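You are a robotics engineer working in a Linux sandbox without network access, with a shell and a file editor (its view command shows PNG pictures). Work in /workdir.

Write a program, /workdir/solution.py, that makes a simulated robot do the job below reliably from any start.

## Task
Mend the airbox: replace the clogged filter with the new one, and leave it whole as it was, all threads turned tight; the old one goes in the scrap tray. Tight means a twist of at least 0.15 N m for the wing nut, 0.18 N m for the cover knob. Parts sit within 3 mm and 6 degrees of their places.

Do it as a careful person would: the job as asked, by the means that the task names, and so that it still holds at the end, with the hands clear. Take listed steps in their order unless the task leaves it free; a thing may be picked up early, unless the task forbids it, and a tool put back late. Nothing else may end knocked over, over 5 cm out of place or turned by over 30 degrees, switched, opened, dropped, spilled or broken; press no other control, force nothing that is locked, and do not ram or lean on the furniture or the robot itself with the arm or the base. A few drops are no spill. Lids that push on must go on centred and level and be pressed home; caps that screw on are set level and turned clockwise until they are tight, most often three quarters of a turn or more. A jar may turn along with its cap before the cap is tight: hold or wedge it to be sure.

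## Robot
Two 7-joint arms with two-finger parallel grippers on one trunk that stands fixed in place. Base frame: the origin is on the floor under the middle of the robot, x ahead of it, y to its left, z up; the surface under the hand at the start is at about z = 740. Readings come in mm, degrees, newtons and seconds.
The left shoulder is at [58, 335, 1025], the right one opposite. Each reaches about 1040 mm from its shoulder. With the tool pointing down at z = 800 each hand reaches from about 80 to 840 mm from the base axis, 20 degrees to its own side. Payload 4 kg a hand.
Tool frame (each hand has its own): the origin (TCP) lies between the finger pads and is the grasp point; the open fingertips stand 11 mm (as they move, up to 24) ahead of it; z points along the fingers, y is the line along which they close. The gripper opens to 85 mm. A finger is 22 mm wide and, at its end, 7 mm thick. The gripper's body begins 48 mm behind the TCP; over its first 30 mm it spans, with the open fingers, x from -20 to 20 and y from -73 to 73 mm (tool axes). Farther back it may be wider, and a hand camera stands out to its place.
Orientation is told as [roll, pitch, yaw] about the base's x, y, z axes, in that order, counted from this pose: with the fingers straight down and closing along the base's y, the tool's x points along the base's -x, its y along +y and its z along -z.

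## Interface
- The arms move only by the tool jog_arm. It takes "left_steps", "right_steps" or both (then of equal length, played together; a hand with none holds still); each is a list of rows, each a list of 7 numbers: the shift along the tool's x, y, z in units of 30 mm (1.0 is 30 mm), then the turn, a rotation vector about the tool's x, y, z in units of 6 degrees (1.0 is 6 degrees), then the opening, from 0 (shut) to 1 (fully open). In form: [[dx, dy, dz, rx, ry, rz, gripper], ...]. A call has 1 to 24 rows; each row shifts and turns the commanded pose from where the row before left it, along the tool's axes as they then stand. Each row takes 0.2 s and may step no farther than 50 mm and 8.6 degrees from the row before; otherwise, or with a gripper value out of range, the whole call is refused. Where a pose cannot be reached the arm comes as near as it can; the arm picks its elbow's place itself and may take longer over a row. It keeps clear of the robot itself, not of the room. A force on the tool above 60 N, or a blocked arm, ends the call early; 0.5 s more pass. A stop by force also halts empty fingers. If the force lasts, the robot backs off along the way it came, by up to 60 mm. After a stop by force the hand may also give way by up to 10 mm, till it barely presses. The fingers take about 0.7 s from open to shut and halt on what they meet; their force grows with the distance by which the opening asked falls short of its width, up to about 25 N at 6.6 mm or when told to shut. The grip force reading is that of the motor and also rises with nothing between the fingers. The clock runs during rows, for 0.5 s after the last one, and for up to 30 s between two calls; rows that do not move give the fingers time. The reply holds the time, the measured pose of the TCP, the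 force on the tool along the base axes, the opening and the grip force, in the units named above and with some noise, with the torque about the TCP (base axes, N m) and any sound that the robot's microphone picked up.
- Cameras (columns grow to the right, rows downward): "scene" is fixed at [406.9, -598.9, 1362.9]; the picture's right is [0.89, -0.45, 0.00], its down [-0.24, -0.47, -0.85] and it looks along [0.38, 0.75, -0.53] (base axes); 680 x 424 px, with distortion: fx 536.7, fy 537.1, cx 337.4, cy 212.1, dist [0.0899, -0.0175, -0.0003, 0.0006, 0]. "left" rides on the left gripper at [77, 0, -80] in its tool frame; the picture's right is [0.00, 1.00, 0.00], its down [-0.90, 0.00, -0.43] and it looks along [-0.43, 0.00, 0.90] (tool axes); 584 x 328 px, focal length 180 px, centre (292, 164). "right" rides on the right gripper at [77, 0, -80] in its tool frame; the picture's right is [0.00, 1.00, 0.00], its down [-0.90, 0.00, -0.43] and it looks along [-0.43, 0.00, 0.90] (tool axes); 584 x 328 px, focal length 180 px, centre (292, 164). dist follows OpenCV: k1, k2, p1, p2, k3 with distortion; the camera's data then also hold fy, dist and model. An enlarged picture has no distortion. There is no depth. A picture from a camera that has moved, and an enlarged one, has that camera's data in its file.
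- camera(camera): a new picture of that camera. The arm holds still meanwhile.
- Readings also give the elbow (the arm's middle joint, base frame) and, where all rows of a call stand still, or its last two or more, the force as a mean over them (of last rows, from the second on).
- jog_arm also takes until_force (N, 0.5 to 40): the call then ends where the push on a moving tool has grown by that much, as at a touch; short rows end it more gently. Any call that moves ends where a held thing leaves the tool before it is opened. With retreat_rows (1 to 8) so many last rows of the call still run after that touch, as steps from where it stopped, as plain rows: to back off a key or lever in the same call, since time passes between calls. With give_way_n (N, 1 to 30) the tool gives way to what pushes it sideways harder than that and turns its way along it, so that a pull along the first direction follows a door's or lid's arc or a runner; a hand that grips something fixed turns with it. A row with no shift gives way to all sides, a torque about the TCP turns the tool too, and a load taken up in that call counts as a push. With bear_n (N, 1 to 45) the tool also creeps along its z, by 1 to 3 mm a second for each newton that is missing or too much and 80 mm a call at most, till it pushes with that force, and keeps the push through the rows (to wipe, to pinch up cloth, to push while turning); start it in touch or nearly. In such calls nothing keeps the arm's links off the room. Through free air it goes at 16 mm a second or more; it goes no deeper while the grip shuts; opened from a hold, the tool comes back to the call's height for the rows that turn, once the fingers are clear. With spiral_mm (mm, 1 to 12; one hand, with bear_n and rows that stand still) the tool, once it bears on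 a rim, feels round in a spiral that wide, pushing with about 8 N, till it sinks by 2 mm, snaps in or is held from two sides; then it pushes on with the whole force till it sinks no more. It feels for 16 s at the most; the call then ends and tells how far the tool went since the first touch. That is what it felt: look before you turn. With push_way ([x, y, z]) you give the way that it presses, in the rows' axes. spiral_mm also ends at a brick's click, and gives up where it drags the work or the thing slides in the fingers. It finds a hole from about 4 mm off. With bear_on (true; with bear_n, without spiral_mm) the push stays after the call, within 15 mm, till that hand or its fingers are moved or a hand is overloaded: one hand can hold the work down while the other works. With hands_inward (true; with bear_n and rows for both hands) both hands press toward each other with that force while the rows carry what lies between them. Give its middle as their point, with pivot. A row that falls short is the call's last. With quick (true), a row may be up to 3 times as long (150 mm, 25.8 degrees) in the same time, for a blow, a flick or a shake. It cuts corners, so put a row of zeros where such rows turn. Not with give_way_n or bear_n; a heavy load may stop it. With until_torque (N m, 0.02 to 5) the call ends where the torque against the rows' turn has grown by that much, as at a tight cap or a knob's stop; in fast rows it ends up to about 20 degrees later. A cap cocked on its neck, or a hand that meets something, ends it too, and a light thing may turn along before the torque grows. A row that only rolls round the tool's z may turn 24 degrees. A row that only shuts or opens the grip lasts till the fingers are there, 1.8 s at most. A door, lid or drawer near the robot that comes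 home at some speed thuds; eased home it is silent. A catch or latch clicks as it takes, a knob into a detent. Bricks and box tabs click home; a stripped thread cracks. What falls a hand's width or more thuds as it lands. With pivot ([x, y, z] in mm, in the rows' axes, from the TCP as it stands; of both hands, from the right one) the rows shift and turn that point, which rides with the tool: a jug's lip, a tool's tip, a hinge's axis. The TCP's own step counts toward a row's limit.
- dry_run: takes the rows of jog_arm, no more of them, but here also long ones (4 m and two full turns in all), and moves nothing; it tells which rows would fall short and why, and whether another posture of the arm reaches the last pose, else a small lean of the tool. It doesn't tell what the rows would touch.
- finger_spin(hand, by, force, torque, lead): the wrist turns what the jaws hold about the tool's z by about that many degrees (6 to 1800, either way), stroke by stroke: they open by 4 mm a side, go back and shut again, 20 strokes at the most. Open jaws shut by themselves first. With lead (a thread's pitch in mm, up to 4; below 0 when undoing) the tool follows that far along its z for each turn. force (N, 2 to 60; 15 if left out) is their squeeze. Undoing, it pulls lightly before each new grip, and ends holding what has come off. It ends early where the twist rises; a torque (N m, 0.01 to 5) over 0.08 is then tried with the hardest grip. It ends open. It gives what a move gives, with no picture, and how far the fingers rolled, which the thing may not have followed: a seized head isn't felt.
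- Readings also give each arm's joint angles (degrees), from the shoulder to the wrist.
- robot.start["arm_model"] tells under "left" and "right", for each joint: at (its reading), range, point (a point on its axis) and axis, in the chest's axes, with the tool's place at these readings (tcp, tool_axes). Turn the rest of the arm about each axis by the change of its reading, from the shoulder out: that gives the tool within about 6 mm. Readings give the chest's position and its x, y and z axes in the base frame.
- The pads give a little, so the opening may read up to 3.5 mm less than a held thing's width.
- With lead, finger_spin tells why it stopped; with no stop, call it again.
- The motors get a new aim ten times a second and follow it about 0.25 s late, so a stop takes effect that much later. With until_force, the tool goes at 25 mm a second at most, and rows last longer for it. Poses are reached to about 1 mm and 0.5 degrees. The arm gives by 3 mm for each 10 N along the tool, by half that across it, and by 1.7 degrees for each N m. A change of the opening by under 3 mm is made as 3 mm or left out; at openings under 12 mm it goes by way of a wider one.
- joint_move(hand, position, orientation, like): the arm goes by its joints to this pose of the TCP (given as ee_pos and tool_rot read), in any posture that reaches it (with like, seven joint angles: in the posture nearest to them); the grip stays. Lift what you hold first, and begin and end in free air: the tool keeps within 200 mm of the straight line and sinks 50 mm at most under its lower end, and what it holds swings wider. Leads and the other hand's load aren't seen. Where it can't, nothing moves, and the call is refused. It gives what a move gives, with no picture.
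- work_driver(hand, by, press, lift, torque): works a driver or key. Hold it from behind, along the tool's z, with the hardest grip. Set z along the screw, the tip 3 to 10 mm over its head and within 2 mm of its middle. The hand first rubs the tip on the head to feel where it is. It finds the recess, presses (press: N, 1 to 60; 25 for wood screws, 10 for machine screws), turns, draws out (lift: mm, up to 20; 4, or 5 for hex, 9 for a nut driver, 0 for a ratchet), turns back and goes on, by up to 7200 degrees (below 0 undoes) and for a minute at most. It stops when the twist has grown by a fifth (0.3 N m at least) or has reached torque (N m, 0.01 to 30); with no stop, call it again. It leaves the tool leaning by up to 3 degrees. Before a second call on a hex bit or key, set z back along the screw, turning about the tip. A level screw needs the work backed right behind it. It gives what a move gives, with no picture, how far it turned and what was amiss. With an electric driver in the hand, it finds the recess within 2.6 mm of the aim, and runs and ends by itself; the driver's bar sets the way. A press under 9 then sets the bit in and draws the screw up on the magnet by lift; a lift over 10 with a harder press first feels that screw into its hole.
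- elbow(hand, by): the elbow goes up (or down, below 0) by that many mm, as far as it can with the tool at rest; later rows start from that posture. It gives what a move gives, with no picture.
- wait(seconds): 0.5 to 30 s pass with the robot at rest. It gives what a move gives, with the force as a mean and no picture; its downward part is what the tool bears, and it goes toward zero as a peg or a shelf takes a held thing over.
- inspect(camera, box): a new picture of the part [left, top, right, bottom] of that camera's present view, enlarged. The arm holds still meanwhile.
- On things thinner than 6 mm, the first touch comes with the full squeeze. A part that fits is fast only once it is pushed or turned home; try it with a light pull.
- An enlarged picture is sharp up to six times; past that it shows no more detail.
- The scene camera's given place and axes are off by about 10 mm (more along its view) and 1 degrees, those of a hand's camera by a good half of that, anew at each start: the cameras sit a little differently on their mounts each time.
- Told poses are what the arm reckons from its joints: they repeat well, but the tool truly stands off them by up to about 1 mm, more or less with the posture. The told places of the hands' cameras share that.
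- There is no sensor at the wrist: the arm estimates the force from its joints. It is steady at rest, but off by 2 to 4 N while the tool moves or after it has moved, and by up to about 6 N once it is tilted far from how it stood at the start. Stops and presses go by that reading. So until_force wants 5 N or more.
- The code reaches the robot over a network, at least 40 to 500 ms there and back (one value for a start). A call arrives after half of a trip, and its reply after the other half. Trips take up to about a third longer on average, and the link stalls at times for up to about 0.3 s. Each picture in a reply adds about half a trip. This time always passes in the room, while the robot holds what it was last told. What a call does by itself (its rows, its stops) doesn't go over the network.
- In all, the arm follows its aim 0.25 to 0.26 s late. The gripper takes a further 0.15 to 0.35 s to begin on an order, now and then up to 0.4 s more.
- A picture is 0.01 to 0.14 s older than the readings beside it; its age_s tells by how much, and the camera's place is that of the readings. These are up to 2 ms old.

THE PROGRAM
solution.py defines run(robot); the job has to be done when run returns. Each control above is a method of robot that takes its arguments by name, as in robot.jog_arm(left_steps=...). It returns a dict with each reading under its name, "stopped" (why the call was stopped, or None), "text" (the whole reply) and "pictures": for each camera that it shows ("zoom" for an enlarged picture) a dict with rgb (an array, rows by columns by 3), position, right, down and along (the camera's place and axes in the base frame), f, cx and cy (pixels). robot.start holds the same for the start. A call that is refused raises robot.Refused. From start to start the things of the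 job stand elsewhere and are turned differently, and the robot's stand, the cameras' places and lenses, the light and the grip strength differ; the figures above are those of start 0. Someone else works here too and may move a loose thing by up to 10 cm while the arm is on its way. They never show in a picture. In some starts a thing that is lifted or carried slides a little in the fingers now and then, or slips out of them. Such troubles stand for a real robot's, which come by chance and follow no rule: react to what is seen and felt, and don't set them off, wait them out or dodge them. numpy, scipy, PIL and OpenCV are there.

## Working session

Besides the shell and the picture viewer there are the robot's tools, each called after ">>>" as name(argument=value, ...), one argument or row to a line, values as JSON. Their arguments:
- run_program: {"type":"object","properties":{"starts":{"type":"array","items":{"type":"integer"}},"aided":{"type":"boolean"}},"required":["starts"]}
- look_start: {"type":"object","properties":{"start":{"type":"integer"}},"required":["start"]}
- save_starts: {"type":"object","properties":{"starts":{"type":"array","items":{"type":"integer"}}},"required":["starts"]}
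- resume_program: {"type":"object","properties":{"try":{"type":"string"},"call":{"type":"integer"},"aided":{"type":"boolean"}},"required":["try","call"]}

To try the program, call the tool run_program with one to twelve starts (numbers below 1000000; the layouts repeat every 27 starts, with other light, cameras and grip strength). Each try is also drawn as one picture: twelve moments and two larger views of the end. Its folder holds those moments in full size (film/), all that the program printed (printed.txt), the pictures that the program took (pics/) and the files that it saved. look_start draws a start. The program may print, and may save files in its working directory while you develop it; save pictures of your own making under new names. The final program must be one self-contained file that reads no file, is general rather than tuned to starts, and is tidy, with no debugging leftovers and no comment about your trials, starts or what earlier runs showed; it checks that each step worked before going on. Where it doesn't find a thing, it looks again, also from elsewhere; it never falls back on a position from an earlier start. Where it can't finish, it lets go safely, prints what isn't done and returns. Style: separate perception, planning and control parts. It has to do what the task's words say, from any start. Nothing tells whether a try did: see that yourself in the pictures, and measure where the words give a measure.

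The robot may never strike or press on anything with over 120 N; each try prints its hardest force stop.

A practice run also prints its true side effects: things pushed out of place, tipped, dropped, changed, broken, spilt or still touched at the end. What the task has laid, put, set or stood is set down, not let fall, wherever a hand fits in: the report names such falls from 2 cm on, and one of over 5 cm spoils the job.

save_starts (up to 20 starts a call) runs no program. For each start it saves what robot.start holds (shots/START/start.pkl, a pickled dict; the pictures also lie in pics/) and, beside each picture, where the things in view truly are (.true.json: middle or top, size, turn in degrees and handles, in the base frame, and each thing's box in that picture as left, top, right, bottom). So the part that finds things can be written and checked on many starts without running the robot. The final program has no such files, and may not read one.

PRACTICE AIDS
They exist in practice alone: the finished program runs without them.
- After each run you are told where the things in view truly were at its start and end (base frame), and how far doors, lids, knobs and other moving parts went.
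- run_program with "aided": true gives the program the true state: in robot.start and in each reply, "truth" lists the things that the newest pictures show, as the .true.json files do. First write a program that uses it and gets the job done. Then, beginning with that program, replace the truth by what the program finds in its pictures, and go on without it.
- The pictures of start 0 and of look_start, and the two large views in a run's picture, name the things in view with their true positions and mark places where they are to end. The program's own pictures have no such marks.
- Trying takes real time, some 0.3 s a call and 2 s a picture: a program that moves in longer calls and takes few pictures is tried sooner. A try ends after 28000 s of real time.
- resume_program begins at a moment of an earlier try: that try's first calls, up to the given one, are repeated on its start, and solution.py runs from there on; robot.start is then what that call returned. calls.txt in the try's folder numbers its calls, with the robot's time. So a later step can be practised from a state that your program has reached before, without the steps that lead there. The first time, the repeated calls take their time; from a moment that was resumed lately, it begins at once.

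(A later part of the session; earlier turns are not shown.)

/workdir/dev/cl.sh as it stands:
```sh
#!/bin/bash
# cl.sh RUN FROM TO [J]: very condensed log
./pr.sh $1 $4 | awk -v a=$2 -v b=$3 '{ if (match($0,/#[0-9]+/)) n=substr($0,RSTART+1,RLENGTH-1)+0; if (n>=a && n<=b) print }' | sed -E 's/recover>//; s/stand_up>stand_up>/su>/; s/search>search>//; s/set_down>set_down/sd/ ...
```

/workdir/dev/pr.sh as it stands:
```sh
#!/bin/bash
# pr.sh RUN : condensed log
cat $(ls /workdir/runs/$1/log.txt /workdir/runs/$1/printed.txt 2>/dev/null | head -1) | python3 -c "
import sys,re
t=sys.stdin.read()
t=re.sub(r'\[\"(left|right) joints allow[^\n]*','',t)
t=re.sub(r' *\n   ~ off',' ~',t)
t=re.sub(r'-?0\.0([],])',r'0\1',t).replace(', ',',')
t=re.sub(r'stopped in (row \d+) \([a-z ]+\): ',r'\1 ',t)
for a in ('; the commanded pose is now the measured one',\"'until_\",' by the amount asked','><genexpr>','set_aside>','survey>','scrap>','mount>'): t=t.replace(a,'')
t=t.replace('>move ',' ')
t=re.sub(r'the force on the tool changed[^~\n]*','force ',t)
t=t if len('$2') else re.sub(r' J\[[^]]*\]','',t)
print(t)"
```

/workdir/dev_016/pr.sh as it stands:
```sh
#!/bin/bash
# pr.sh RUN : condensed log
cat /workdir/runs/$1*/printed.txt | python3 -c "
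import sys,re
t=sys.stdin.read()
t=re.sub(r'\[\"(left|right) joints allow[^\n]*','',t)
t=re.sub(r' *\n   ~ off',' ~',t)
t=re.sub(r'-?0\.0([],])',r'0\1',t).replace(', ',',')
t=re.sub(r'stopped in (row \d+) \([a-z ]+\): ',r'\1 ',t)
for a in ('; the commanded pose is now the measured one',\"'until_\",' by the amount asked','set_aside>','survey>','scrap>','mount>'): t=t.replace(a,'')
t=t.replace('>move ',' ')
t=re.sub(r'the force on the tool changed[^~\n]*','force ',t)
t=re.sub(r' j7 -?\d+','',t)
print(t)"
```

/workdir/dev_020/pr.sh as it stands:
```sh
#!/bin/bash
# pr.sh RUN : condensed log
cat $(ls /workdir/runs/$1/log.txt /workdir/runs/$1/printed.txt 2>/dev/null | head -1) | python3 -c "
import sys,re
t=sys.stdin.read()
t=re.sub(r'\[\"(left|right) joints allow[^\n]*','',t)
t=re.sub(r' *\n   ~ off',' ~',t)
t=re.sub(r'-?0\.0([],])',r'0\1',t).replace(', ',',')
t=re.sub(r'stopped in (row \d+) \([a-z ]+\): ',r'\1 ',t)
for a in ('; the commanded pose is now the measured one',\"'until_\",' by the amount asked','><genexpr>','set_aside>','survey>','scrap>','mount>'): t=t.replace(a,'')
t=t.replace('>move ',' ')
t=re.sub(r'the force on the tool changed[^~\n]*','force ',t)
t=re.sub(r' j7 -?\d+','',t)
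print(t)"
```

View /workdir/runs/027_start1/film.png

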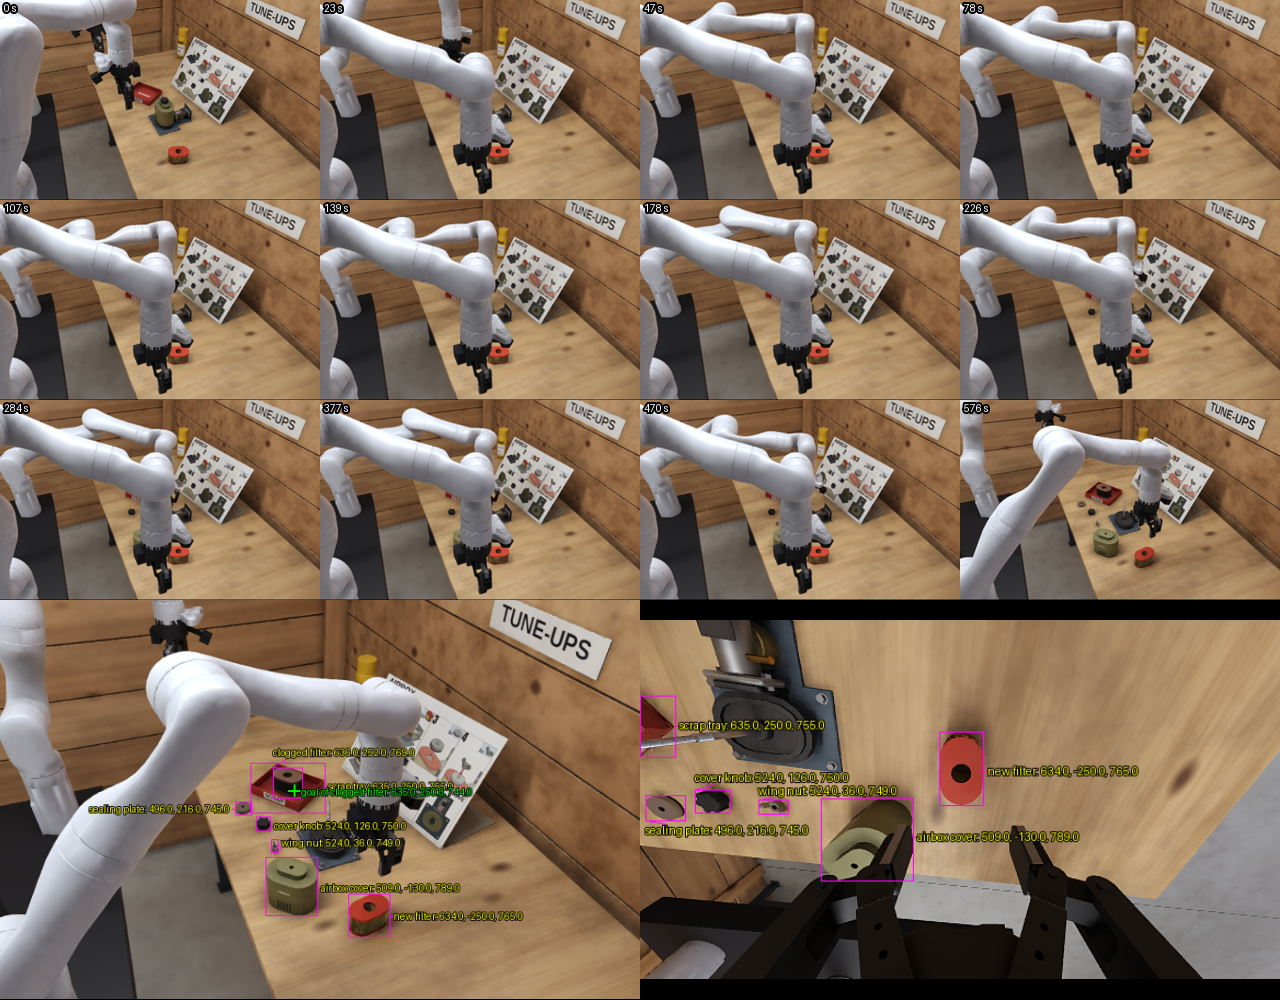

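```bash
cd /workdir/dev; cat p2_perception.py; grep -a "LOC #4\(4[0-9]\|5[0-9]\)\|LOC #5[0-9][0-9]" ../runs/027_start10/log.txt | cut -c1-200 | sed 's/recover>search>search>confirm//'
```

```text
# ======================================================================================================================
# Perception
# ======================================================================================================================

# Bounds on log(red / green), log(green / blue) and log(brightness), less those of the table top.
COLOURS = {'wood': ((-0.08, 0.30), (-0.14, 0.28), (-1.10, 0.60)),
           'red': ((0.34, 2.00), (-0.60, 0.25), (-1.50, 0.50)),
           'rust': ((-0.02, 0.45), (-0.40, -0.03), (-2.20, 0.00)),
           'olive': ((-0.35, -0.08), (-0.14, 0.25), (-1.00, 0.40)),
           'black': ((-0.35, 0.15), (-0.60, -0.10), (-3.00, -0.25)),
           'rubber': ((-0.35, -0.02), (-0.60, -0.15), (-3.00, -0.65))}
SURE = 0.55                 # the share of a part's edges that has to show for it to count as seen

# How far a part is likely to be from where it is expected: shifts along, and turns about, its x, y and z.
STANDING = np.array([50, 50, 0.02, 0.01, 0.01, 90])
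ANY_HEIGHT = np.array([50, 50, 10, 0.01, 0.01, 90])
LOOSE = np.array([10, 10, 10, 15, 15, 15])
HELD = np.array([1.5, 0.1, 0.5, 0.05, 0.7, 0.3])
CAMERA_ERROR = np.array([4, 4, 8, 0.7, 0.7, 0.7])
CAMERA_MOUNT = frame([-76.9, 0, 80.2], turn([0, -25.5, 0]) @ [[0, 1, 0], [1, 0, 0], [0, 0, -1]])


def tints_of(rgb):
    logs = np.log(cv2.blur(rgb.astype(np.float32), (2, 2)) + 8)
    return np.dstack([logs[..., 0] - logs[..., 1], logs[..., 1] - logs[..., 2], logs.mean(axis=2)])


def table_tint(rgb):
    """The tint of the table top in a wide picture; it stands in for a white balance."""
    tints = tints_of(rgb).reshape(-1, 3)
    warm = tints[(tints[:, 0] > 0.08) & (tints[:, 1] > 0.18) & (tints[:, 2] > 4.0)]
    return np.median(warm if len(warm) else tints, axis=0)


def camera_pose(picture):
    left, _, right = np.linalg.svd(np.column_stack([picture['right'], picture['down'], picture['along']]))
    return frame(picture['position'], left @ right)


def pixels_at(image, places):
    places = places.astype(np.float32)
    return cv2.remap(image, places[..., 0], places[..., 1], cv2.INTER_LINEAR, borderMode=cv2.BORDER_REPLICATE)


class View:
    """A picture from a hand's camera, with the poses of that camera and of its hand."""

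    def __init__(self, picture, error, table, opening):
        self.rgb, self.focal = np.asarray(picture['rgb']), picture['f']
        self.centre = np.array([picture['cx'], picture['cy']]) - 0.5
        self.told = camera_pose(picture)
        self.camera = self.told @ error
        self.hand = self.told @ inverse(CAMERA_MOUNT)
        self.table = table
        self.fingers = [planes_of(apply(self.hand, solid)) for solid in finger_solids(opening)]
        self.directions = {}

    @cached_property
    def logs(self):
        return np.log(self.rgb.astype(np.float32) + 15)

    @cached_property
    def smooth(self):
        return cv2.GaussianBlur(self.logs, (0, 0), 0.8)

    @cached_property
    def grain(self):
        return float(np.median(np.linalg.norm(np.diff(self.smooth, axis=1), axis=2)))

    @cached_property
    def tints(self):
        return tints_of(self.rgb) - self.table

    def project(self, points, camera=None):
        local = apply(inverse(self.camera if camera is None else camera), points)
        return local[..., :2] / np.maximum(local[..., 2:], 1.0) * self.focal + self.centre

    def scale(self, point):
        """Pixels for each mm at this point."""
        return self.focal / max(apply(inverse(self.camera), point)[2], 20.0)

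    def shows(self, points, solids=()):
        """Which points lie in the picture, hidden neither by the fingers nor by these solids."""
        places = self.project(points)
        shown = ((places > 3) & (places < np.array(self.rgb.shape[1::-1]) - 4)).all(axis=1)
        for planes in (*self.fingers, *solids):
            shown[shown] = ~hidden_by(planes, points[shown], self.camera[:3, 3])
        return shown

    def has_colour(self, points, colour):
        low, high = np.array(COLOURS[colour]).T
        places = np.clip(self.project(points).round(), 0, np.array(self.rgb.shape[1::-1]) - 1).astype(int)
        tints = self.tints[places[..., 1], places[..., 0]]
        return ((tints > low) & (tints < high)).all(axis=-1)

    def edge_directions(self, blur):
        """For each pixel, cosine and sine of twice the angle across its edge; near zero where there is none."""
        if blur not in self.directions:
            image = cv2.GaussianBlur(self.logs, (0, 0), blur)
            dy, dx = np.gradient(image, axis=(0, 1))
            xx, yy, xy = (dx * dx).sum(axis=2), (dy * dy).sum(axis=2), (dx * dy).sum(axis=2)
            strength = xx + yy + 4 * np.median(xx + yy) + (0.025 / blur) ** 2
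            self.directions[blur] = np.dstack([(xx - yy) / strength, 2 * xy / strength]).astype(np.float32)
        return self.directions[blur]


@dataclass
class Sighting:
    """A part's pose in a view, and the edges in the picture that bear it out."""
    view: View
    part: Part
    pose: np.ndarray
    points: np.ndarray      # on the part's edges, in its own frame
    pixels: np.ndarray      # where they were found
    across: np.ndarray      # the way across each edge in the picture
    share: float            # of the edges that should show, how many lie where they should

    def misses(self, pose, camera=None):
        return ((self.view.project(apply(pose, self.points), camera) - self.pixels) * self.across).sum(axis=1)


def edges_in_view(view, part, pose, others):
    """The part's edge points that show at this pose, where they show, and the ways along and across them.

    There are none if too much of the part is hidden to tell it by.
    """
    eye = apply(inverse(pose), view.camera[:3, 3])
    points, tangents = part.edges_from(eye)
    shown = ~np.any([hidden_by(planes, points, eye) for planes in part.planes], axis=0)
    facing = shown.sum()
    shown[shown] = view.shows(apply(pose, points[shown]), others)
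    shown &= shown.sum() > 0.5 * facing
    places = view.project(apply(pose, points[shown]))
    along = view.project(apply(pose, points[shown] + 0.3 * tangents[shown])) - places
    along /= np.maximum(np.linalg.norm(along, axis=1, keepdims=True), 1e-9)
    return points[shown], places, along, along[:, ::-1] * [-1, 1]


def balanced(scores, across):
    """The mean score of the edges that run the main way or of those that cross them, whichever is less."""
    weights = (across @ np.linalg.eigh(across.T @ across)[1]) ** 2
    return (scores @ weights / (weights.sum(axis=0) + 2)).min(axis=-1)


def match_edges(view, part, pose, others, reach):
    """Look across each of the part's edges, so many pixels either way, for an edge in the picture."""
    points, places, along, across = edges_in_view(view, part, pose, others)
    if not len(points):
        return Sighting(view, part, pose, points, places, across, 0.0)
    offsets = np.arange(-reach - 2, reach + 2.01, 0.5)
    lines = places[:, None] + offsets[None, :, None] * across[:, None]
    strips = [pixels_at(view.smooth, lines + shift * along[:, None]) for shift in (-1.5, 0, 1.5)]
    profile = sum(strips) / 3
    slope = np.linalg.norm(profile[:, 2:] - profile[:, :-2], axis=2)
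    sideways = np.linalg.norm(strips[2] - strips[0], axis=2)[:, 1:-1] / 3
    offsets = offsets[1:-1]
    peaks = (slope == ndimage.maximum_filter1d(slope, 7, axis=1)) & (np.abs(offsets) <= reach)
    peaks &= (slope > max(0.02, 2.0 * view.grain)) & (sideways < 0.6 * slope)
    merit = peaks * np.sqrt(slope) * np.exp(-(offsets / reach) ** 2)
    found = np.flatnonzero(merit.max(axis=1) > 0)
    best = merit[found].argmax(axis=1)
    before, top, after = (slope[found, best + step] for step in (-1, 0, 1))
    offset = offsets[best] + 0.25 * (before - after) / (before - 2 * top + after - 1e-9)
    tolerance = max(1.0, 0.02 * part.radius * view.scale(pose[:3, 3]))
    hits = np.isin(np.arange(len(points)), found[np.abs(offset) < tolerance])
    return Sighting(view, part, pose, points[found], places[found] + offset[:, None] * across[found], across[found],
                    float(balanced(hits, across)))


def solve(misses, start, spreads, noise, worth):
    """Robust least squares: the values, most likely within their spreads of zero, that make the misses small.

    The misses along an edge share their errors, so all of them together count for no more than their worth.
    """
    values = np.array(start, float)
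    for _ in range(6):
        now = misses(values)
        slopes = np.column_stack([(misses(values + step) - now) / 1e-3 for step in 1e-3 * np.eye(len(values))])
        weights = worth / len(now) / (1 + (now / noise) ** 2)
        doubts = 1 / (spreads ** 2 + values ** 2 / 3)
        normal = slopes.T @ (slopes * weights[:, None]) + np.diag(doubts)
        values -= np.linalg.solve(normal, slopes.T @ (weights * now) + doubts * values)
    return values


def search_step(view, part, pose):
    return max(part.radius / 20, 1.2 / view.scale(pose[:3, 3]))


def fit(view, part, guess, start, spreads, others=()):
    """Draw the part's edges onto those of the picture, from a start that is nearly right."""
    scale = view.scale(start[:3, 3])
    step = search_step(view, part, start) * scale
    worth = 12 / max(0.5, 0.12 * scale) ** 2
    values = steps_of(inverse(guess) @ start)
    for reach in (2.5 * step, 1.6 * step, step, 0.6 * step, 0):
        reach = max(round(reach), 2)
        sighting = match_edges(view, part, guess @ nudge(values), others, reach)
        if len(sighting.points) < 12:
            return sighting
        values = solve(lambda v: sighting.misses(guess @ nudge(v)), values, spreads, max(0.5, reach / 5), worth)
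    return match_edges(view, part, guess @ nudge(values), others, 2)


def placements(view, part, poses, radius, others, stride=1):
    """Slide the part's outline over the picture from each of these poses; gives (merit, pose) of each best place."""
    step = stride * search_step(view, part, poses[0])
    marks = np.arange(-(radius // step), radius // step + 1) * step
    shifts = np.array([(x, y, 0.0) for x in marks for y in marks if math.hypot(x, y) <= radius])
    directions = view.edge_directions(max(1, round(0.6 * step * view.scale(poses[0][:3, 3]))))
    found = []
    for pose in poses:
        points, _, _, across = edges_in_view(view, part, pose, others)
        if not len(points):
            continue
        points, across = points[::2], across[::2]
        wanted = np.column_stack([across[:, 0] ** 2 - across[:, 1] ** 2, 2 * across[:, 0] * across[:, 1]])
        seen = pixels_at(directions, view.project(apply(pose, points)[None] + shifts[:, None]))
        merit = balanced((seen * wanted).sum(axis=2), across)
        found.append((merit.max(), moved(pose, *shifts[merit.argmax()])))
    return found


def best_apart(found, count, apart):
    """The best few of some (merit, pose), no two of them within this distance and 15 degrees."""
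    kept = []
    for merit, pose in sorted(found, key=lambda item: -item[0]):
        changes = [steps_of(inverse(other) @ pose) for _, other in kept]
        if all(length(change[:3]) > apart or (apart < 10 and length(change[3:]) > 15) for change in changes):
            kept.append((merit, pose))
        if len(kept) == count:
            break
    return kept


def colour_share(view, part, pose, others=()):
    """How much of the part, near the rims of its top and its underside, has the part's colour."""
    if part.colour is None:
        return 1.0
    rim = along_line(part.lines[0], 4)[0]
    points = apply(pose, np.vstack([rim * share for share in ([0.8, 0.8, 1], [1, 1, 0.94], [0.8, 0.8, 0])]))
    shown = view.shows(points, [*part.planes_at(pose), *others])
    return float(view.has_colour(points[shown], part.colour).mean()) if shown.any() else 0.0


def underside_shows(view, part, pose):
    """From -1 to 1, how much the end at this pose looks like the plate's rubber, or like the knob's hole."""
    ring, middle = apply(pose, circle(13 if part is PLATE else 7.5, 0)), apply(pose, circle(1.2, 0))
    eye = apply(inverse(pose), view.camera[:3, 3])
    if -eye[2] < (0.35 if part is PLATE else 0.6) * length(eye) or view.shows(np.vstack([ring, middle])).mean() < 0.9:
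        return 0.0
    if part is PLATE:
        return 2 * float(view.has_colour(ring, 'rubber').mean()) - 1
    bright, dark = (np.median(pixels_at(view.smooth, view.project(points[None]))) for points in (ring, middle))
    return float(np.clip((bright - dark) / 0.4 - 1, -1, 1))


def upside_down(part, pose, views):
    """Whether a part whose two ends are much alike is better told the other way up; a filter has no set top."""
    if part in (PLATE, KNOB):
        return sum(underside_shows(view, part, part.turned_over(pose)) - underside_shows(view, part, pose)
                   for view in views) > 0
    return part in (NEW_FILTER, OLD_FILTER) and tilt_of(pose) > 90


def fits_near(view, part, guess, radius, spreads, others, within):
    """The likeliest poses of the part near the guess, the best first."""
    within = min(within, part.period / 2)
    found = []
    for dz in (0, -7, 7) if spreads[2] > 0.3 else (0,):
        poses = [moved(guess, dz=dz) @ nudge([0, 0, 0, 0, 0, angle]) for angle in np.arange(-within, within + 0.1, 6.0)]
        found += best_apart(placements(view, part, poses, radius, others), 2, 3.0)
    sightings = [fit(view, part, guess, start, spreads, others) for _, start in found]
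    return sorted(sightings, key=lambda sighting: -sighting.share)


def believable(sighting, others):
    return sighting.share >= SURE and colour_share(sighting.view, sighting.part, sighting.pose, others) > 0.25


def locate(view, part, guess, radius, spreads, others=(), within=90.0):
    """The part near the guess in a close view, or None."""
    sightings = fits_near(view, part, guess, radius, spreads, others, within)
    return sightings[0] if sightings and believable(sightings[0], others) else None


def attitudes(part, tilts):
    """The ways in which the part can lie at these tilts, 12 degrees apart."""
    return [turn([0, 0, yaw]) @ turn([tilt, 0, 0])
            for tilt in tilts for yaw in np.arange(0, 360 if tilt % 180 else part.period or 1, 12)]


def likely_spots(view, part, spots, others):
    """Those spots near which something with sharp edges, and of the part's colour, shows."""
    patch = np.vstack([circle(share * part.radius, part.height / 2)[::2] for share in (0.3, 0.6, 0.9, 1.2)])
    spots = spots[view.shows(spots + part.middle * 2, others)]
    if not len(spots):
        return spots
    points = spots[:, None] + patch
    likely = np.linalg.norm(pixels_at(view.edge_directions(1), view.project(points)), axis=2).max(axis=1) > 0.5
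    if part.colour:
        likely &= view.has_colour(points, part.colour).mean(axis=1) > 0.08
    return spots[likely]


def candidates(view, part, spots, tilts, others):
    """How the part may lie near any of these spots, each a point on a level, as (merit, pose)."""
    found, rotations = [], attitudes(part, tilts)
    for spot in likely_spots(view, part, spots, others):
        poses = [part.laid(rotation, spot[:2], spot[2]) for rotation in rotations]
        found += best_apart(placements(view, part, poses, part.radius / 2 + 10, others, 2), 2, 3.0)
    return [(merit * min(1.0, 2 * colour_share(view, part, pose, others)), pose)
            for merit, pose in best_apart(found, 60, 3.0)]


def rocked(view, part, pose, others):
    """Tip and turn a candidate in small steps for as long as it fits the picture better."""
    turns = [np.zeros(3), *(8 * np.eye(3)), *(-8 * np.eye(3))]
    best = (-1.0, pose)
    for _ in range(6):
        place, foot = part.place_at(best[1]), part.foot_at(best[1])
        poses = [part.laid(turn(vector) @ best[1][:3, :3], place, foot) for vector in turns]
        better = max([best, *placements(view, part, poses, part.radius / 5, others)], key=lambda item: item[0])
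        if better[0] < best[0] + 0.003:
            break
        best = better
    return best[1]


def reconcile(sightings, poses, spreads, camera_spreads):
    """From several sightings of parts that stood still: the camera's error, their poses, and the usual miss."""
    parts = list(poses)

    def placed(values, part):
        return poses[part] @ nudge(values[6 + 6 * parts.index(part):][:6])

    def misses(values):
        error = nudge(values[:6])
        return np.concatenate([s.misses(placed(values, s.part), s.view.camera @ error) for s in sightings])

    spreads = np.concatenate([camera_spreads, *[spreads] * len(parts)])
    values = np.zeros(len(spreads))
    for noise in (20, 4, 1, 0.6):
        values = solve(misses, values, spreads, noise, 100 * len(sightings))
    return nudge(values[:6]), {part: placed(values, part) for part in parts}, float(np.median(np.abs(misses(values))))


   LOC #447  cover ok shares [0.94, 0.94, 0.94] col 0.69 pose [509.81, -257.49, 823.94, 179.79, 0.09, 17.25] TRUE [510.0, -257.0] 740.0 -163.0 0
   LOC #449  cover ok shares [0.97, 0.97, 0.97] col 0.72 pose [510.04, -257.81, 823.65, 179.73, -0.05, 17.18] TRUE [510.0, -257.0] 740.0 -163.0 0
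   LOC #452  cover ok shares [0.96, 0.95, 0.95] col 0.68 pose [509.79, -257.5, 824.06, -179.98, -0.03, 17.29] TRUE [510.0, -257.0] 740.0 -163.0 0
   LOC #500  cover NONE shares [0.43, 0.42, 0.35] col 0.58 pose [473.46, -296.47, 817.39, 174.9, 3.71, 133.39] TRUE [486.0, -302.0] 730.0 43.0 90
   LOC #507  cover NONE shares [0.49, 0.45, 0.39] col 0.35 pose [483.61, -297.09, 832.27, 179.21, -1.25, 132.44] TRUE [486.0, -302.0] 730.0 43.0 90
   LOC #509  cover NONE shares [0.42, 0.42, 0.36] col 0.51 pose [495.69, -316.84, 826.58, 174.27, -7.57, 128.21] TRUE [486.0, -302.0] 730.0 43.0 90
   LOC #512  cover ok shares [0.56, 0.55, 0.41] col 0.65 pose [478.51, -302.26, 818.94, 168.88, 3.42, 132.27] TRUE [486.0, -302.0] 730.0 43.0 90
   LOC #514  cover NONE shares [0.51, 0.31, 0.3] col 0.4 pose [481.29, -310.25, 827.63, 164.84, -2.48, 134.93] TRUE [486.0, -302.0] 730.0 43.0 90
   LOC #521  cover NONE shares [0.38, 0.31, 0.27] col 0.43 pose [477.89, -303.71, 820.36, -170.67, 8.27, 136.18] TRUE [486.0, -302.0] 730.0 43.0 90
   LOC #523  cover ok shares [0.65, 0.64, 0.48] col 0.43 pose [490.35, -299.53, 831.78, -155.55, 7.03, 136.74] TRUE [486.0, -302.0] 730.0 43.0 90
   LOC #526  cover NONE shares [0.32, 0.31, 0.25] col 0.46 pose [486.53, -293.73, 831.79, -157.01, 10.82, 112.44] TRUE [486.0, -302.0] 730.0 43.0 90
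   LOC #528  cover NONE shares [0.32, 0.31, 0.29] col 0.41 pose [488.97, -310.52, 835.61, -158.63, 6.94, 132.63] TRUE [486.0, -302.0] 730.0 43.0 90
   LOC #530  cover NONE shares [0.3, 0.28, 0.27] col 0.34 pose [490.04, -293.24, 834.14, -179.8, 11.16, 119.74] TRUE [486.0, -302.0] 730.0 43.0 90
   LOC #532  cover ok shares [0.64, 0.55, 0.47] col 0.43 pose [486.65, -294.79, 827.54, 172.18, 29.93, 121.78] TRUE [486.0, -302.0] 730.0 43.0 90
   LOC #535  cover NONE shares [0.32, 0.29, 0.23] col 0.5 pose [471.7, -296.05, 824.91, 173.24, 28.31, 130.1] TRUE [486.0, -302.0] 730.0 43.0 90
   LOC #537  cover NONE shares [0.28, 0.23, 0.22] col 0.39 pose [493.42, -299.88, 825.74, 169.54, 26.22, 102.07] TRUE [486.0, -302.0] 730.0 43.0 90
   LOC #544  cover NONE shares [0.5, 0.36, 0.34] col 0.3 pose [492.68, -290.23, 844.27, -171.38, -1.52, 131.73] TRUE [486.0, -302.0] 730.0 43.0 90
   LOC #546  cover NONE shares [0.41, 0.35, 0.32] col 0.45 pose [488.64, -299.14, 841.4, -176.74, 2.37, 117.32] TRUE [486.0, -302.0] 730.0 43.0 90
   LOC #549  cover NONE shares [0.28, 0.28, 0.27] col 0.4 pose [489.67, -288.94, 840.69, -172.28, 2.25, 132.05] TRUE [486.0, -302.0] 730.0 43.0 90
   LOC #551  cover ok shares [0.59, 0.56, 0.4] col 0.4 pose [491.24, -291.72, 841.8, 153.23, 2.11, -47.87] TRUE [486.0, -302.0] 730.0 43.0 90
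   LOC #553  cover ok shares [0.62, 0.5, 0.5] col 0.43 pose [487.56, -298.94, 833.46, 161.28, -9.96, -43.1] TRUE [486.0, -302.0] 730.0 43.0 90
   LOC #556  cover NONE shares [0.33, 0.25, 0.23] col 0.58 pose [487.07, -294.6, 820.16, 165.94, -14.88, -57.14] TRUE [486.0, -302.0] 730.0 43.0 90
   LOC #558  cover NONE shares [0.36, 0.34, 0.31] col 0.47 pose [491.43, -286.37, 825.59, 160.55, -9.04, -42.98] TRUE [486.0, -302.0] 730.0 43.0 90
   LOC #560  cover NONE shares [0.45, 0.35, 0.29] col 0.49 pose [487.69, -297.31, 826.77, 158.03, -19.27, -33.66] TRUE [486.0, -302.0] 730.0 43.0 90
```

```bash
cd /workdir/dev; W=200 ./cl.sh 027_start15 333 346 ; echo ...; W=200 ./cl.sh 027_start15 548 606 | grep -v "confirm>ho\| ho "
```

```text
#333 l shift g66  -> [651.0,-0.7,861.7] [0,0.1,91.2] F[0.8,0.9,-2.4] w66.4 
#334 l find_on_stud>seen_on_stud>ho g66  -> [650.5,-0.8,913.6] [0,0.1,91.2] F[-0.1,0.5,-1.6] w66.4 
   LOC #335 find_on_stud>seen_on_stud>look new filter ok shares [0.96,0.96,0.95] col 0.96 pose [650.04,-1.56,769.82,0,0,94.46] TRUE [650,-1.0] 770.0 -89.0 0
done: fit the new filter
#336 l pick_up>open g60  -> [650.7,-0.8,913.6] [0,0.1,91.2] F[-0.1,0.5,-1.3] w60.5 
#337 l pick_up>find_on_table>travel>go g60  -> [512.2,-101.3,907.7] [0.1,-0.2,139.2] F[0.4,0.9,-0.3] w60.5 
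#338 l pick_up>find_on_table>travel>go g60  -> [512.3,-100.6,831.3] [0.3,-0.3,139.0] F[0.4,-0.1,-0.3] w60.5 
   LOC #339 pick_up>find_on_table>look sealing plate ok shares [0.95,0.94,0.94] col 1.0 pose [510.29,-100.6,740.13,0,0,-101.62] TRUE [510,-100] 740.0 -111.0 0
#340 l pick_up>grasp>travel>go g60  -> [512.2,-100.6,831.7] [0.2,-0.3,138.5] F[0.3,0.1,-0.6] w60.5 
#341 l pick_up>grasp g60  -> [511.6,-101.2,779.8] [0.3,-0.3,138.5] F[0.2,0.5,-1.0] w60.5 
#342 l pick_up>grasp>close_in g60 {force': 12} -> [511.9,-101.0,766.3] [0.2,-0.3,138.5] F[0.7,0.7,0.6] w60.5 
#343 l pick_up>grasp>close_in>settle g60  -> [510.4,-100.9,765.7] [0.2,-0.3,138.5] F[1.2,0.9,0.3] w60.5 
#344 l pick_up>grasp>close_in>shut_on g0  -> [510.5,-100.9,765.9] [0.2,-0.3,138.5] F[1.2,0.8,0.4] w0.0 
the sealing plate was missed by the fingers; looking for it again
#345 l back_off>open g54  -> [510.5,-100.9,765.9] [0.2,-0.3,138.5] F[1.2,0.8,0.4] w54.3 
#346 l back_off>withdraw g54  -> [511.4,-100.3,806.0] [0.2,-0.2,138.5] F[0,0.8,-1.0] w54.3 
...
#548 l lower_onto_stud g0 {'bear_n': 8,'spiral_mm': 3} -> [648.0,-1.7,894.0] [-4.2,0.7,90.4] F[0.2,-0.2,-1.0] w38.1 STOP row 2 it sank and bears again,or is held from two sides ['the left tool went si
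#549 l lower_onto_stud>lower>shift g0 {force': 7} -> [647.8,-2.6,893.8] [-4.2,0.7,90.4] F[-0.2,-0.1,-0.7] w38.1 STOP row 2 force h 45.0
#550 l lower_onto_stud g0 {'bear_n': 8,'spiral_mm': 3} -> [650,-1.7,893.7] [-4.3,1.3,90.5] F[-9.2,2.7,5.5] w38.1  ['the left tool went since the first touch: [1.7,0.8,-0.2]'] h 44.9
#551 l lower_onto_stud>lower>shift g0 {force': 7} -> [649.9,-1.7,893.6] [-4.3,1.2,90.3] F[0,0.6,-0.7] w38.1 STOP row 2 force h 44.8
#552 l lower_onto_stud g0 {'bear_n': 8,'spiral_mm': 3} -> [650.4,-1.8,893.7] [-3.4,1.1,88.1] F[-10.7,5.5,5.4] w38.1  ['the left tool went since the first touch: [0.5,0,0.2]'] h 44.8
#553 l lower_onto_stud>lower>shift g0 {force': 7} -> [650.4,-1.3,893.6] [-3.5,0.9,88.2] F[-0.8,0.2,-0.6] w38.1 STOP row 2 force h 44.7
#554 l lower_onto_stud g0 {'bear_n': 8,'spiral_mm': 3} -> [649.2,-0.8,892.8] [-4.2,1.5,88.5] F[-2.6,0.7,8.4] w38.1  ['the left tool went since the first touch: [-1.3,0.9,-0.8]'] h 44.0
#555 l lower_onto_stud>lower>shift g0 {force': 7} -> [649.1,-0.3,892.8] [-4.2,1.5,89.4] F[-0.6,-1.2,-1.5] w38.1 STOP row 7 force h 44.0
#556 l lower_onto_stud g0 {'bear_n': 8,'spiral_mm': 3} -> [648.2,-2.8,892.4] [-4.4,0.7,90.3] F[0.3,0.7,6.0] w38.1  ['the left tool went since the first touch: [-1.1,-2.5,-0.4]'] h 43.7
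#557 l lower_onto_stud>lower>shift g0 {force': 7} -> [647.8,-2.4,892.6] [-4.0,0.4,89.4] F[1.3,1.1,-0.1] w38.1 STOP row 7 force h 43.8
#558 l lower_onto_stud g0 {'bear_n': 8,'spiral_mm': 3} -> [648.0,-2.8,892.0] [-4.5,0.5,89.0] F[2.6,1.0,4.9] w38.1  ['the left tool went since the first touch: [0.1,-0.4,-0.8]'] h 43.3
#559 l lower_onto_stud>lower>shift g0 {force': 7} -> [648.0,-2.9,891.9] [-4.6,0.5,89.6] F[1.6,-0.4,-1.5] w38.1 STOP row 6 force h 43.2
#560 l lower_onto_stud g0 {'bear_n': 8,'spiral_mm': 3} -> [647.8,-0.5,891.8] [-5.2,0.9,89.1] F[-1.4,-3.0,6.2] w38.1  ['the left tool went since the first touch: [-0.2,2.3,-0.2]'] h 43.2
#561 l lower_onto_stud>lower>shift g0 {force': 7} -> [647.5,-1.0,891.7] [-5.3,0.8,89.2] F[0.2,-1.5,0] w38.1 STOP row 3 force h 43.1
#562 l lower_onto_stud g0 {'bear_n': 8,'spiral_mm': 3} -> [648.3,-3.3,891.7] [-5.4,0.9,90.3] F[0.3,1.7,5.0] w38.1  ['the left tool went since the first touch: [0.6,-2.2,0.2]'] h 43.1
#563 l lower_onto_stud>lower>shift g0 {force': 7} -> [647.8,-3.0,891.5] [-5.5,0.9,89.7] F[1.8,0.7,-0.9] w38.1 STOP row 3 force h 42.9
#564 l lower_onto_stud g0 {'bear_n': 8,'spiral_mm': 3} -> [648.5,-3.4,891.8] [-4.8,0.7,88.0] F[-1.5,2.5,4.5] w38.1  ['the left tool went since the first touch: [0.5,-0.2,0.2]'] h 43.1
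#565 l lower_onto_stud>lower>shift g0 {force': 7} -> [648.1,-3.1,891.7] [-4.9,0.8,88.5] F[0.7,1.0,-1.2] w38.1 STOP row 3 force h 43.0
#566 l lower_onto_stud g0 {'bear_n': 8,'spiral_mm': 3} -> [648.3,-0.8,892.0] [-4.5,0.4,89.4] F[1.2,-1.3,2.5] w38.1  ['the left tool went since the first touch: [-0.2,2.5,0.1]'] h 43.3
#567 l lower_onto_stud>lower>shift g0 {force': 7} -> [647.4,-1.9,891.8] [-4.5,0.3,89.9] F[1.4,-0.6,1.6] w38.1 STOP row 8 force h 43.1
#568 l lower_onto_stud g0 {'bear_n': 8,'spiral_mm': 3} -> [650.5,-2.5,893.0] [-3.5,0.1,87.1] F[-2.3,1.3,0.1] w38.1  ['the left tool went since the first touch: [2.4,-0.7,0.9]'] h 44.1
#569 l lower_onto_stud>lower>shift g0 {force': 7} -> [650.3,-2.7,893.0] [-3.5,0.2,87.6] F[-2.6,1.6,-0.6] w38.1 STOP row 6 force h 44.1
#570 l lower_onto_stud g0 {'bear_n': 8,'spiral_mm': 3} -> [650.4,-2.4,892.9] [-3.9,-0.5,86.9] F[-6.2,4.3,6.6] w38.1  ['the left tool went since the first touch: [0,0.3,-0.1]'] h 44.1
#571 l lower_onto_stud>lower>shift g0 {force': 7} -> [650.2,-2.7,892.8] [-4.0,-0.3,87.3] F[-2.3,1.1,0.3] w38.1 STOP row 6 force h 44.0
#572 l lower_onto_stud g0 {'bear_n': 8,'spiral_mm': 3} -> [648.0,-0.1,891.3] [-5.7,0.4,88.4] F[2.1,-8.4,8.1] w38.1  ['the left tool went since the first touch: [-2.2,2.5,-1.3]'] h 42.8
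   LOC #573 lower_onto_stud>check_hold cover ok shares [0.93,0.93,0.56] col 0.91 pose [658.11,0.51,784.58,5.6,-0.57,-87.71] inhand [1.89,0.03,-107.3,0.01,0.35,-176.06] TRUE [654.0,2.0] 781.0 -91.0 6
#574 l lift_off_stud>shift g0 {force': 15} -> [648.7,6.2,987.6] [-4.9,-0.4,88.7] F[1.4,-0.4,-2.2] w38.1 h 140.6
#575 l put_down>set_down>travel>go>follow g0  -> [494.8,131.4,881.1] [-0.2,-0.5,154.6] F[0.5,-0.6,-2.6] w38.1 h 33.7
#576 l put_down>set_down>lower>shift g0 {force': 7} -> [495.4,131.3,855.8] [-0.2,-0.5,154.4] F[0.3,-0.3,-0.8] w38.1 h 8.4
#577 l put_down>set_down>lower>shift g0 {force': 7} -> [495.4,131.3,847.0] [-0.1,-0.5,154.4] F[0.4,0,1.0] w38.1 STOP row 12 force h -0.4
#578 l put_down>set_down>lower>shift g0 {force': 7} -> [495.8,131.2,847.0] [-0.1,-0.4,154.4] F[0.7,-0.3,0.2] w38.1 STOP row 5 force h -0.4
#579 l put_down>set_down>open g50  -> [495.3,131.9,847.2] [-0.1,-0.4,154.4] F[1.0,-0.5,-0.1] w50.8 
#580 l put_down>set_down>withdraw g50  -> [495.2,131.4,887.3] [-0.1,-0.4,154.4] F[1.3,0.1,-2.1] w50.8 
#581 l put_down>set_down>withdraw g50  -> [495.3,131.5,892.0] [-0.1,-0.4,154.4] F[0.7,0.1,-1.9] w50.8 
the cover did not go onto the stud; looking for it again
#582 l back_off>withdraw g50  -> [496.1,130.8,932.4] [-0.1,-0.4,154.4] F[0.3,0.2,-2.6] w50.8 
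#583 l back_off>withdraw g50  -> [496.1,130.8,935.1] [-0.1,-0.4,154.4] F[1.0,-0.5,-2.4] w50.8 
#584 l open g85  -> [496.1,130.8,935.0] [-0.1,-0.4,154.4] F[1.1,-0.5,-2.4] w85.1 
   LOC #591 confirm cover ok shares [0.63,0.55,0.55] col 0.72 pose [497.39,130.14,835.2,168.74,7.62,168.95] TRUE [494.0,133.0] 740.0 -26.0 0
   LOC #593 confirm cover ok shares [0.57,0.51,0.5] col 0.72 pose [492.33,132.63,825.43,175.75,4.23,165.48] TRUE [494.0,133.0] 740.0 -26.0 0
   LOC #596 confirm cover ok shares [0.67,0.66,0.61] col 0.79 pose [489.63,129.82,825.7,177.75,3.41,161.84] TRUE [494.0,133.0] 740.0 -26.0 0
   CAL [-0.24,0.11,0.21,-0.52,-0.01,0] {'cover': ([492.73,130.37,824.54,177.42,2.46,163.92],[495.4,131.9,775.6],176)} 1.04 TRUE [([494.0,133.0,789.0],-26.0,0)]
#597 DRY left hand would fall short: row 8 (row 8: joint 6 at its end (1 is at the shoulder); short by 0.0 mm and 4.0 degrees; another posture of the arm reaches the las
#598 DRY left hand would fall short: row 8 (row 8: joint 6 at its end (1 is at the shoulder); short by 0.0 mm and 5.0 degrees; another posture of the arm reaches the las
#599 DRY left hand would fall short: row 8 (row 8: joint 6 at its end (1 is at the shoulder); short by 1.0 mm and 4.0 degrees; another posture of the arm reaches the las
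#600 DRY every row is in reach
#601 l stand_up>travel>go_over>go g85  -> [519.6,128.3,854.1] [-0.6,-0.7,165.3] F[0.3,-0.9,0] w85.1 
#602 l stand_up>travel>go g85  -> [519.7,128.4,854.1] [-3.6,-38.1,166.4] F[-0.6,0.1,0.5] w85.1 
#603 l stand_up>close_in g85 {force': 12} -> [505.7,132.1,837.0] [-3.4,-38.3,166.3] F[-0.7,-0.9,0.8] w85.1 STOP row 7 force 
the cover was in the way of the fingers; looking for it again
#604 l back_off>withdraw g85  -> [530.5,124.4,868.5] [-3.6,-38.1,166.4] F[-0.7,-0.5,-0.2] w85.1 
#605 l back_off>withdraw>straighten>go_over>go g85  -> [530.7,124.5,869.2] [-0.1,-0.9,165.3] F[-0.4,-0.9,-1.3] w85.1 
#606 l back_off>withdraw g85  -> [531.2,123.4,938.5] [-0.4,-0.9,165.3] F[0,-0.8,-0.7] w85.1 
```

```bash
cd /workdir/dev; W=230 ./cl.sh 027_start15 510 547 | grep -v "confirm>ho\| ho "
```

```text
#510 l screw_down>tighten g0 {torque': 0.35} -> [649.8,-0.4,857.0] [0,-0.1,-178.0] F[0.3,-0.8,-1.4] w15.6 STOP row 8 the torque grew h 90.9
#511 l screw_down>tighten g0  -> [650,-0.4,857.0] [0.1,-0.1,-179.8] F[0.7,-1.1,-1.1] w16.1 h 90.9
#512 l screw_down>tighten g0  -> [650,-0.4,857.0] [0,-0.1,177.8] F[1.1,-0.7,-1.6] w16.1 h 90.9
#513 l screw_down>tighten g0  -> [650.1,-0.4,857.0] [0,-0.1,175.3] F[0.2,-1.7,-1.9] w16.1 h 90.9
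#514 l screw_down>tighten g0  -> [650.1,-0.4,857.0] [0,0,172.7] F[-0.1,-0.7,-1.8] w16.1 h 90.9
#515 l screw_down>tighten g0  -> [650.2,-0.4,857.0] [0,0,170.5] F[-1.2,-0.3,-1.2] w16.1 h 90.9
#516 l screw_down>tighten g0  -> [650.2,-0.4,857.0] [0,0,168.1] F[0.7,-1.2,-1.3] w16.1 h 90.9
#517 l screw_down>tighten g0  -> [650.2,-0.4,857.0] [0.1,0,165.5] F[0.8,-0.6,-0.5] w16.5 h 90.9
#518 l screw_down>tighten g0  -> [650.2,-0.4,857.0] [0.1,0,163.1] F[0.6,-0.8,-0.8] w16.5 h 90.9
#519 l screw_down>tighten g0  -> [650.3,-0.3,857.0] [0.1,0,160.5] F[1.3,-0.5,-0.9] w16.5 h 90.9
#520 l screw_down>tighten>open g50  -> [650.3,-0.4,857.0] [0.1,0,159.5] F[1.1,0.2,-1.3] w50.4 
#521 l screw_down>tighten g50  -> [650.3,-0.3,857.0] [0.1,0,159.5] F[1.1,0.2,-1.4] w50.4 
#522 l shift g50  -> [649.8,-0.6,887.2] [0.1,0.1,159.5] F[0.5,-0.1,-1.9] w50.4 
#523 l find_on_stud>seen_on_stud>ho g50  -> [649.9,-0.9,913.0] [0,-0.1,-139.3] F[-0.1,0.4,-1.7] w50.4 
   LOC #524 find_on_stud>seen_on_stud>look wing nut ok shares [0.76,0.32,0.28] col 1.0 pose [650.41,0.04,830.93,0,0,14.32] TRUE [650,0] 830.0 10.0 0
done: fit the wing nut
#525 l pick_up>open g56  -> [649.8,-0.4,913.2] [0,-0.1,-139.4] F[0,0.1,-0.9] w56.3 
#526 l pick_up>find_on_table>travel>go g56  -> [495.3,123.8,893.0] [0.3,0.3,157.8] F[0.3,-1.2,-1.8] w56.3 
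   LOC #527 pick_up>find_on_table>look cover ok shares [0.96,0.96,0.96] col 0.9 pose [495.58,124.59,739.63,0,0,-22.25] TRUE [496.0,125.0] 740.0 -26.0 0
#528 l pick_up>grasp>travel>go g56  -> [495.3,123.8,892.9] [0.2,0.1,158.0] F[0.5,-1.5,-1.9] w56.3 
#529 l pick_up>grasp g56  -> [495.5,123.7,866.3] [0.3,0,157.9] F[0.4,0.2,-0.7] w56.3 
#530 l pick_up>grasp>close_in g56 {force': 12} -> [495.3,124.6,848.2] [0.2,0.1,158.0] F[1.2,-0.3,0.9] w56.3 
#531 l pick_up>grasp>close_in>settle g56  -> [496.1,123.7,847.7] [0.2,0.1,158.0] F[0.7,-0.4,1.0] w56.3 
#532 l pick_up>grasp>close_in>settle g56  -> [496.1,125.5,848.5] [0.2,0.1,158.0] F[0.5,-1.1,-0.1] w56.3 
#533 l pick_up>grasp>close_in>settle g56  -> [496.0,123.8,847.2] [0.2,0.1,157.9] F[0.6,-0.5,0.2] w56.3 
#534 l pick_up>grasp>close_in>settle g56  -> [497.1,124.4,848.9] [0.2,0.1,158.0] F[-0.2,-0.9,-0.4] w56.3 
#535 l pick_up>grasp>close_in>shut_on g0  -> [497.0,124.5,848.9] [0.2,0.1,158.0] F[0,-1.0,-0.4] w38.1 
#536 l pick_up>shift g0  -> [496.5,123.9,878.6] [0.2,0.2,157.9] F[-0.1,-0.8,-2.8] w38.1 h 29.7
   LOC #537 pick_up>check_hold cover ok shares [0.92,0.91,0.79] col 0.6 pose [494.61,123.98,769.49,-0.34,-0.09,-18.27] inhand [1.29,-0.01,-109.0,0.01,0.05,-176.19] TRUE [495.0,125.0] 770.0 -22.0 0
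#538 l lower_onto_stud>travel>go>follow g0  -> [649.7,-1.6,996.3] [-2.9,1.6,90.4] F[-0.1,-0.3,-2.6] w38.1 h 147.3
   LOC #539 lower_onto_stud>check_hold cover ok shares [0.89,0.88,0.88] col 0.96 pose [654.62,-3.28,887.71,2.73,-1.87,-85.7] inhand [1.28,-0.02,-108.96,0.01,0.04,-176.09] TRUE [653.0,-2.0] 885.0 -89.0 3
#540 l lower_onto_stud g0  -> [649.8,-1.5,996.5] [-2.9,1.6,89.9] F[0.9,-0.4,-2.4] w38.1 h 147.6
#541 l lower_onto_stud>lower>shift g0 {force': 7} -> [649.9,-1.6,906.5] [-2.9,1.6,90] F[1.4,-0.2,-0.1] w38.1 h 57.6
#542 l lower_onto_stud>settle g0  -> [646.1,0.4,906.4] [-2.8,1.6,90] F[1.5,0.3,-2.7] w38.1 h 57.5
#543 l lower_onto_stud>settle g0  -> [645.1,0.5,907.2] [-2.9,1.6,90] F[1.4,-0.2,-1.9] w38.1 h 58.3
#544 l lower_onto_stud>settle g0  -> [645.1,0.4,907.5] [-2.9,1.6,90] F[1.2,0,-1.7] w38.1 h 58.6
#545 l lower_onto_stud>settle g0  -> [645.4,1.8,907.3] [-2.9,1.6,90] F[0.6,-0.5,-2.4] w38.1 h 58.4
#546 l lower_onto_stud>lower>shift g0 {force': 7} -> [645.0,1.6,905.6] [-2.9,1.6,90] F[0.3,-0.2,-1.2] w38.1 STOP row 8 force h 56.7
#547 l lower_onto_stud>lower>shift g0 {force': 7} -> [644.9,1.6,905.6] [-2.9,1.6,90] F[0.3,-0.4,-0.9] w38.1 STOP row 7 force h 56.7
```

```bash
cd /workdir/dev; ls ../runs/027_start15/search*.pkl ../runs/027_start10/search*.pkl; cat lib.py refit.py t10.py | head -90; grep -a "CAL" ../runs/027_start*/log.txt | grep "cover knob" | sed -E 's/.*runs\///' | cut -c1-110
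```

```text
../runs/027_start10/search0219.pkl
../runs/027_start10/search0445.pkl
../runs/027_start10/search0486.pkl
../runs/027_start10/search0491.pkl
../runs/027_start10/search0505.pkl
../runs/027_start10/search0519.pkl
../runs/027_start10/search0542.pkl
../runs/027_start15/search0240.pkl
../runs/027_start15/search0353.pkl
../runs/027_start15/search0378.pkl
../runs/027_start15/search0589.pkl
../runs/027_start15/search0611.pkl
import os,sys,time,pickle
D=os.path.dirname(os.path.abspath(__file__))
for f in ('p0_geometry','p1_parts','p2_perception','p3_planning'):
    if os.path.exists(f'{D}/{f}.py'): exec(compile(open(f'{D}/{f}.py').read(),f+'.py','exec'))
from dl import *
def hand_of(d,side): return frame(d[side+'_ee_pos'],Rotation.from_euler('xyz',d[side+'_tool_rot'],degrees=True).as_matrix())
def truth(s):
    T={}
    for c in ('scene','left','right'):
        for t in json.load(open(f'{D}/../shots/{s}/pics/000_{c}.true.json'))['things']:
            if 'centre' in t: T[t['name']]=t
    return T
def draw(view,sights,gain=1):
    im=np.clip(view.rgb*float(gain),0,255).astype(np.uint8)
    for s in sights:
        if s is None: continue
        _,pl,_,_=edges_in_view(view,s.part,s.pose,())
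        for a in pl: cv2.circle(im,(int(a[0]*16),int(a[1]*16)),12,(255,0,255),-1,cv2.LINE_AA,4)
        for a in view.project(apply(s.pose,s.points)): cv2.circle(im,(int(a[0]*16),int(a[1]*16)),14,(0,255,0),-1,cv2.LINE_AA,4)
    return im
def show(p): return np.r_[p[:3,3],Rotation.from_matrix(p[:3,:3]).as_euler('xyz',degrees=True)].round(2)
np.set_printoptions(suppress=True,linewidth=160)
"""refit.py RUN [filter]: fit the saved looks of a run again with the present code."""
from lib import *
import glob
NEWF=True
PARTS={p.name:p for p in (NEW_FILTER,OLD_FILTER,PLATE,NUT,COVER,KNOB,TRAY)}
def load(f):
    d=pickle.load(open(f,'rb'))
    v=View.__new__(View); v.rgb=cv2.imdecode(d['jpg'],1)
    for k in ('focal','centre','told','camera','hand','table','fingers'): setattr(v,k,d[k])
    v.directions={}
    if NEWF: v.fingers=[planes_of(apply(v.hand,s)) for s in finger_solids(PARTS[d['part']].width)] if d['spreads'][0]<10 else v.fingers
    return d,v,PARTS[d['part']]
if __name__=='__main__':
  for f in sorted(glob.glob(f'/workdir/runs/{sys.argv[1]}*/loc*.pkl')):
    d,v,p=load(f)
    if len(sys.argv)>2 and sys.argv[2] not in p.name: continue
    held=d['spreads'][0]<10
    sp=HELD.copy() if held else ANY_HEIGHT
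    if held and p is NUT: sp[5]=20
    t=time.time(); F=fits_near(v,p,d['guess'],d['radius'],sp,d['others'],35 if held and p is NUT else d['within']); t=time.time()-t
    b=F[0]; T=d['truth']
    print(f[-11:-4],p.name[:8],'%.1fs'%t,[round(s.share,2) for s in F[:4]],show(b.pose).tolist(),('H',show(inverse(v.hand)@b.pose).tolist()) if held else '',T and (T['centre'][:2],T['foot_top_z'][0],T['yaw']))
"""maps rebuilt from the wide pictures of runs"""
from lib import *
import glob,json
from PIL import Image
def pic(f):
    j=json.load(open(f[:-4]+'.json')); j=dict(j); j['rgb']=np.array(Image.open(f).convert('RGB')); return j
ims=[]
for r in sys.argv[1:]:
    fs=sorted(glob.glob(f'/workdir/runs/{r}/pics/*_left.png')+glob.glob(f'/workdir/runs/{r}/pics/*_right.png'))
    fs=[f for f in fs if 2<int(os.path.basename(f).split('_')[0])<40]
    print(r,[os.path.basename(f) for f in fs])
    for f in fs[:6]:
        p=pic(f); t=table_tint(pic(sorted(glob.glob(f'/workdir/runs/{r}/pics/*_'+f.split('_')[-1]))[0])['rgb']); v=View(p,np.eye(4),t,85)
        P=lifted(GRID.reshape(-1,2),TABLE); sh=v.shows(P); w=sh&v.has_colour(P,'wood')
        im=pixels_at(v.rgb,v.project(P).reshape(240,400,2))*sh.reshape(240,400,1); im=im.astype(np.uint8); m=w.reshape(240,400)
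        im[m&~ndimage.binary_erosion(m)]=(0,255,0); ims.append(im[::-1,::-1])
while len(ims)%3: ims.append(ims[0]*0)
Image.fromarray(np.vstack([np.hstack(ims[i:i+3]) for i in range(0,len(ims),3)])).save('/tmp/a.png')
027_start1/log.txt:   CAL [-0.13, -3.61, -1.06, 0.38, 0.73, -1.98] {'cover': ([650.66, 0.09, 770.0, 0.0, -0.0,
027_start10/log.txt:   CAL [2.5, -2.76, 2.68, 0.04, -0.22, -0.7] {'cover': ([599.88, -50.48, 770.0, 0.0, -0.0,
027_start11/log.txt:   CAL [2.88, 1.45, -7.54, -0.26, -0.23, -0.08] {'cover': ([649.86, 99.9, 770.0, 0.0, -0.0
027_start13/log.txt:   CAL [0.41, 4.87, 5.25, -0.22, 0.45, 0.23] {'cover': ([600.0, -1.6, 770.0, 0.0, 0.0, -89
027_start14/log.txt:   CAL [4.36, -1.26, -5.6, 0.23, -0.15, 0.16] {'cover': ([599.01, -49.47, 770.0, -0.0, -0.
027_start15/log.txt:   CAL [-6.59, 2.25, 0.67, -0.05, 1.85, -3.74] {'cover': ([649.66, -0.54, 770.0, -0.0, -0.
027_start16/log.txt:   CAL [-0.29, 1.25, 10.69, 0.44, -0.21, 0.23] {'cover': ([649.58, -0.38, 770.0, -0.0, 0.0
027_start2/log.txt:   CAL [1.94, 3.88, 1.67, 0.12, 0.12, -1.62] {'cover': ([600.22, 0.31, 770.0, 0.0, 0.0, -88
027_start4/log.txt:   CAL [-3.85, 3.32, -1.08, 0.73, 0.1, -0.43] {'cover': ([599.59, 99.98, 770.0, 0.0, -0.0, 
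027_start5/log.txt:   CAL [2.78, 0.63, 12.38, -0.39, 0.05, -0.03] {'cover': ([600.42, 0.62, 770.0, 0.0, 0.0, -
027_start7/log.txt:   CAL [-6.46, -3.5, -1.63, -0.02, -0.04, 0.12] {'cover': ([649.41, -49.73, 770.0, 0.0, -0.
027_start8/log.txt:   CAL [-0.84, -1.21, 5.32, -0.11, 0.23, -0.15] {'cover': ([650.63, 49.87, 770.0, 0.0, -0.0
```

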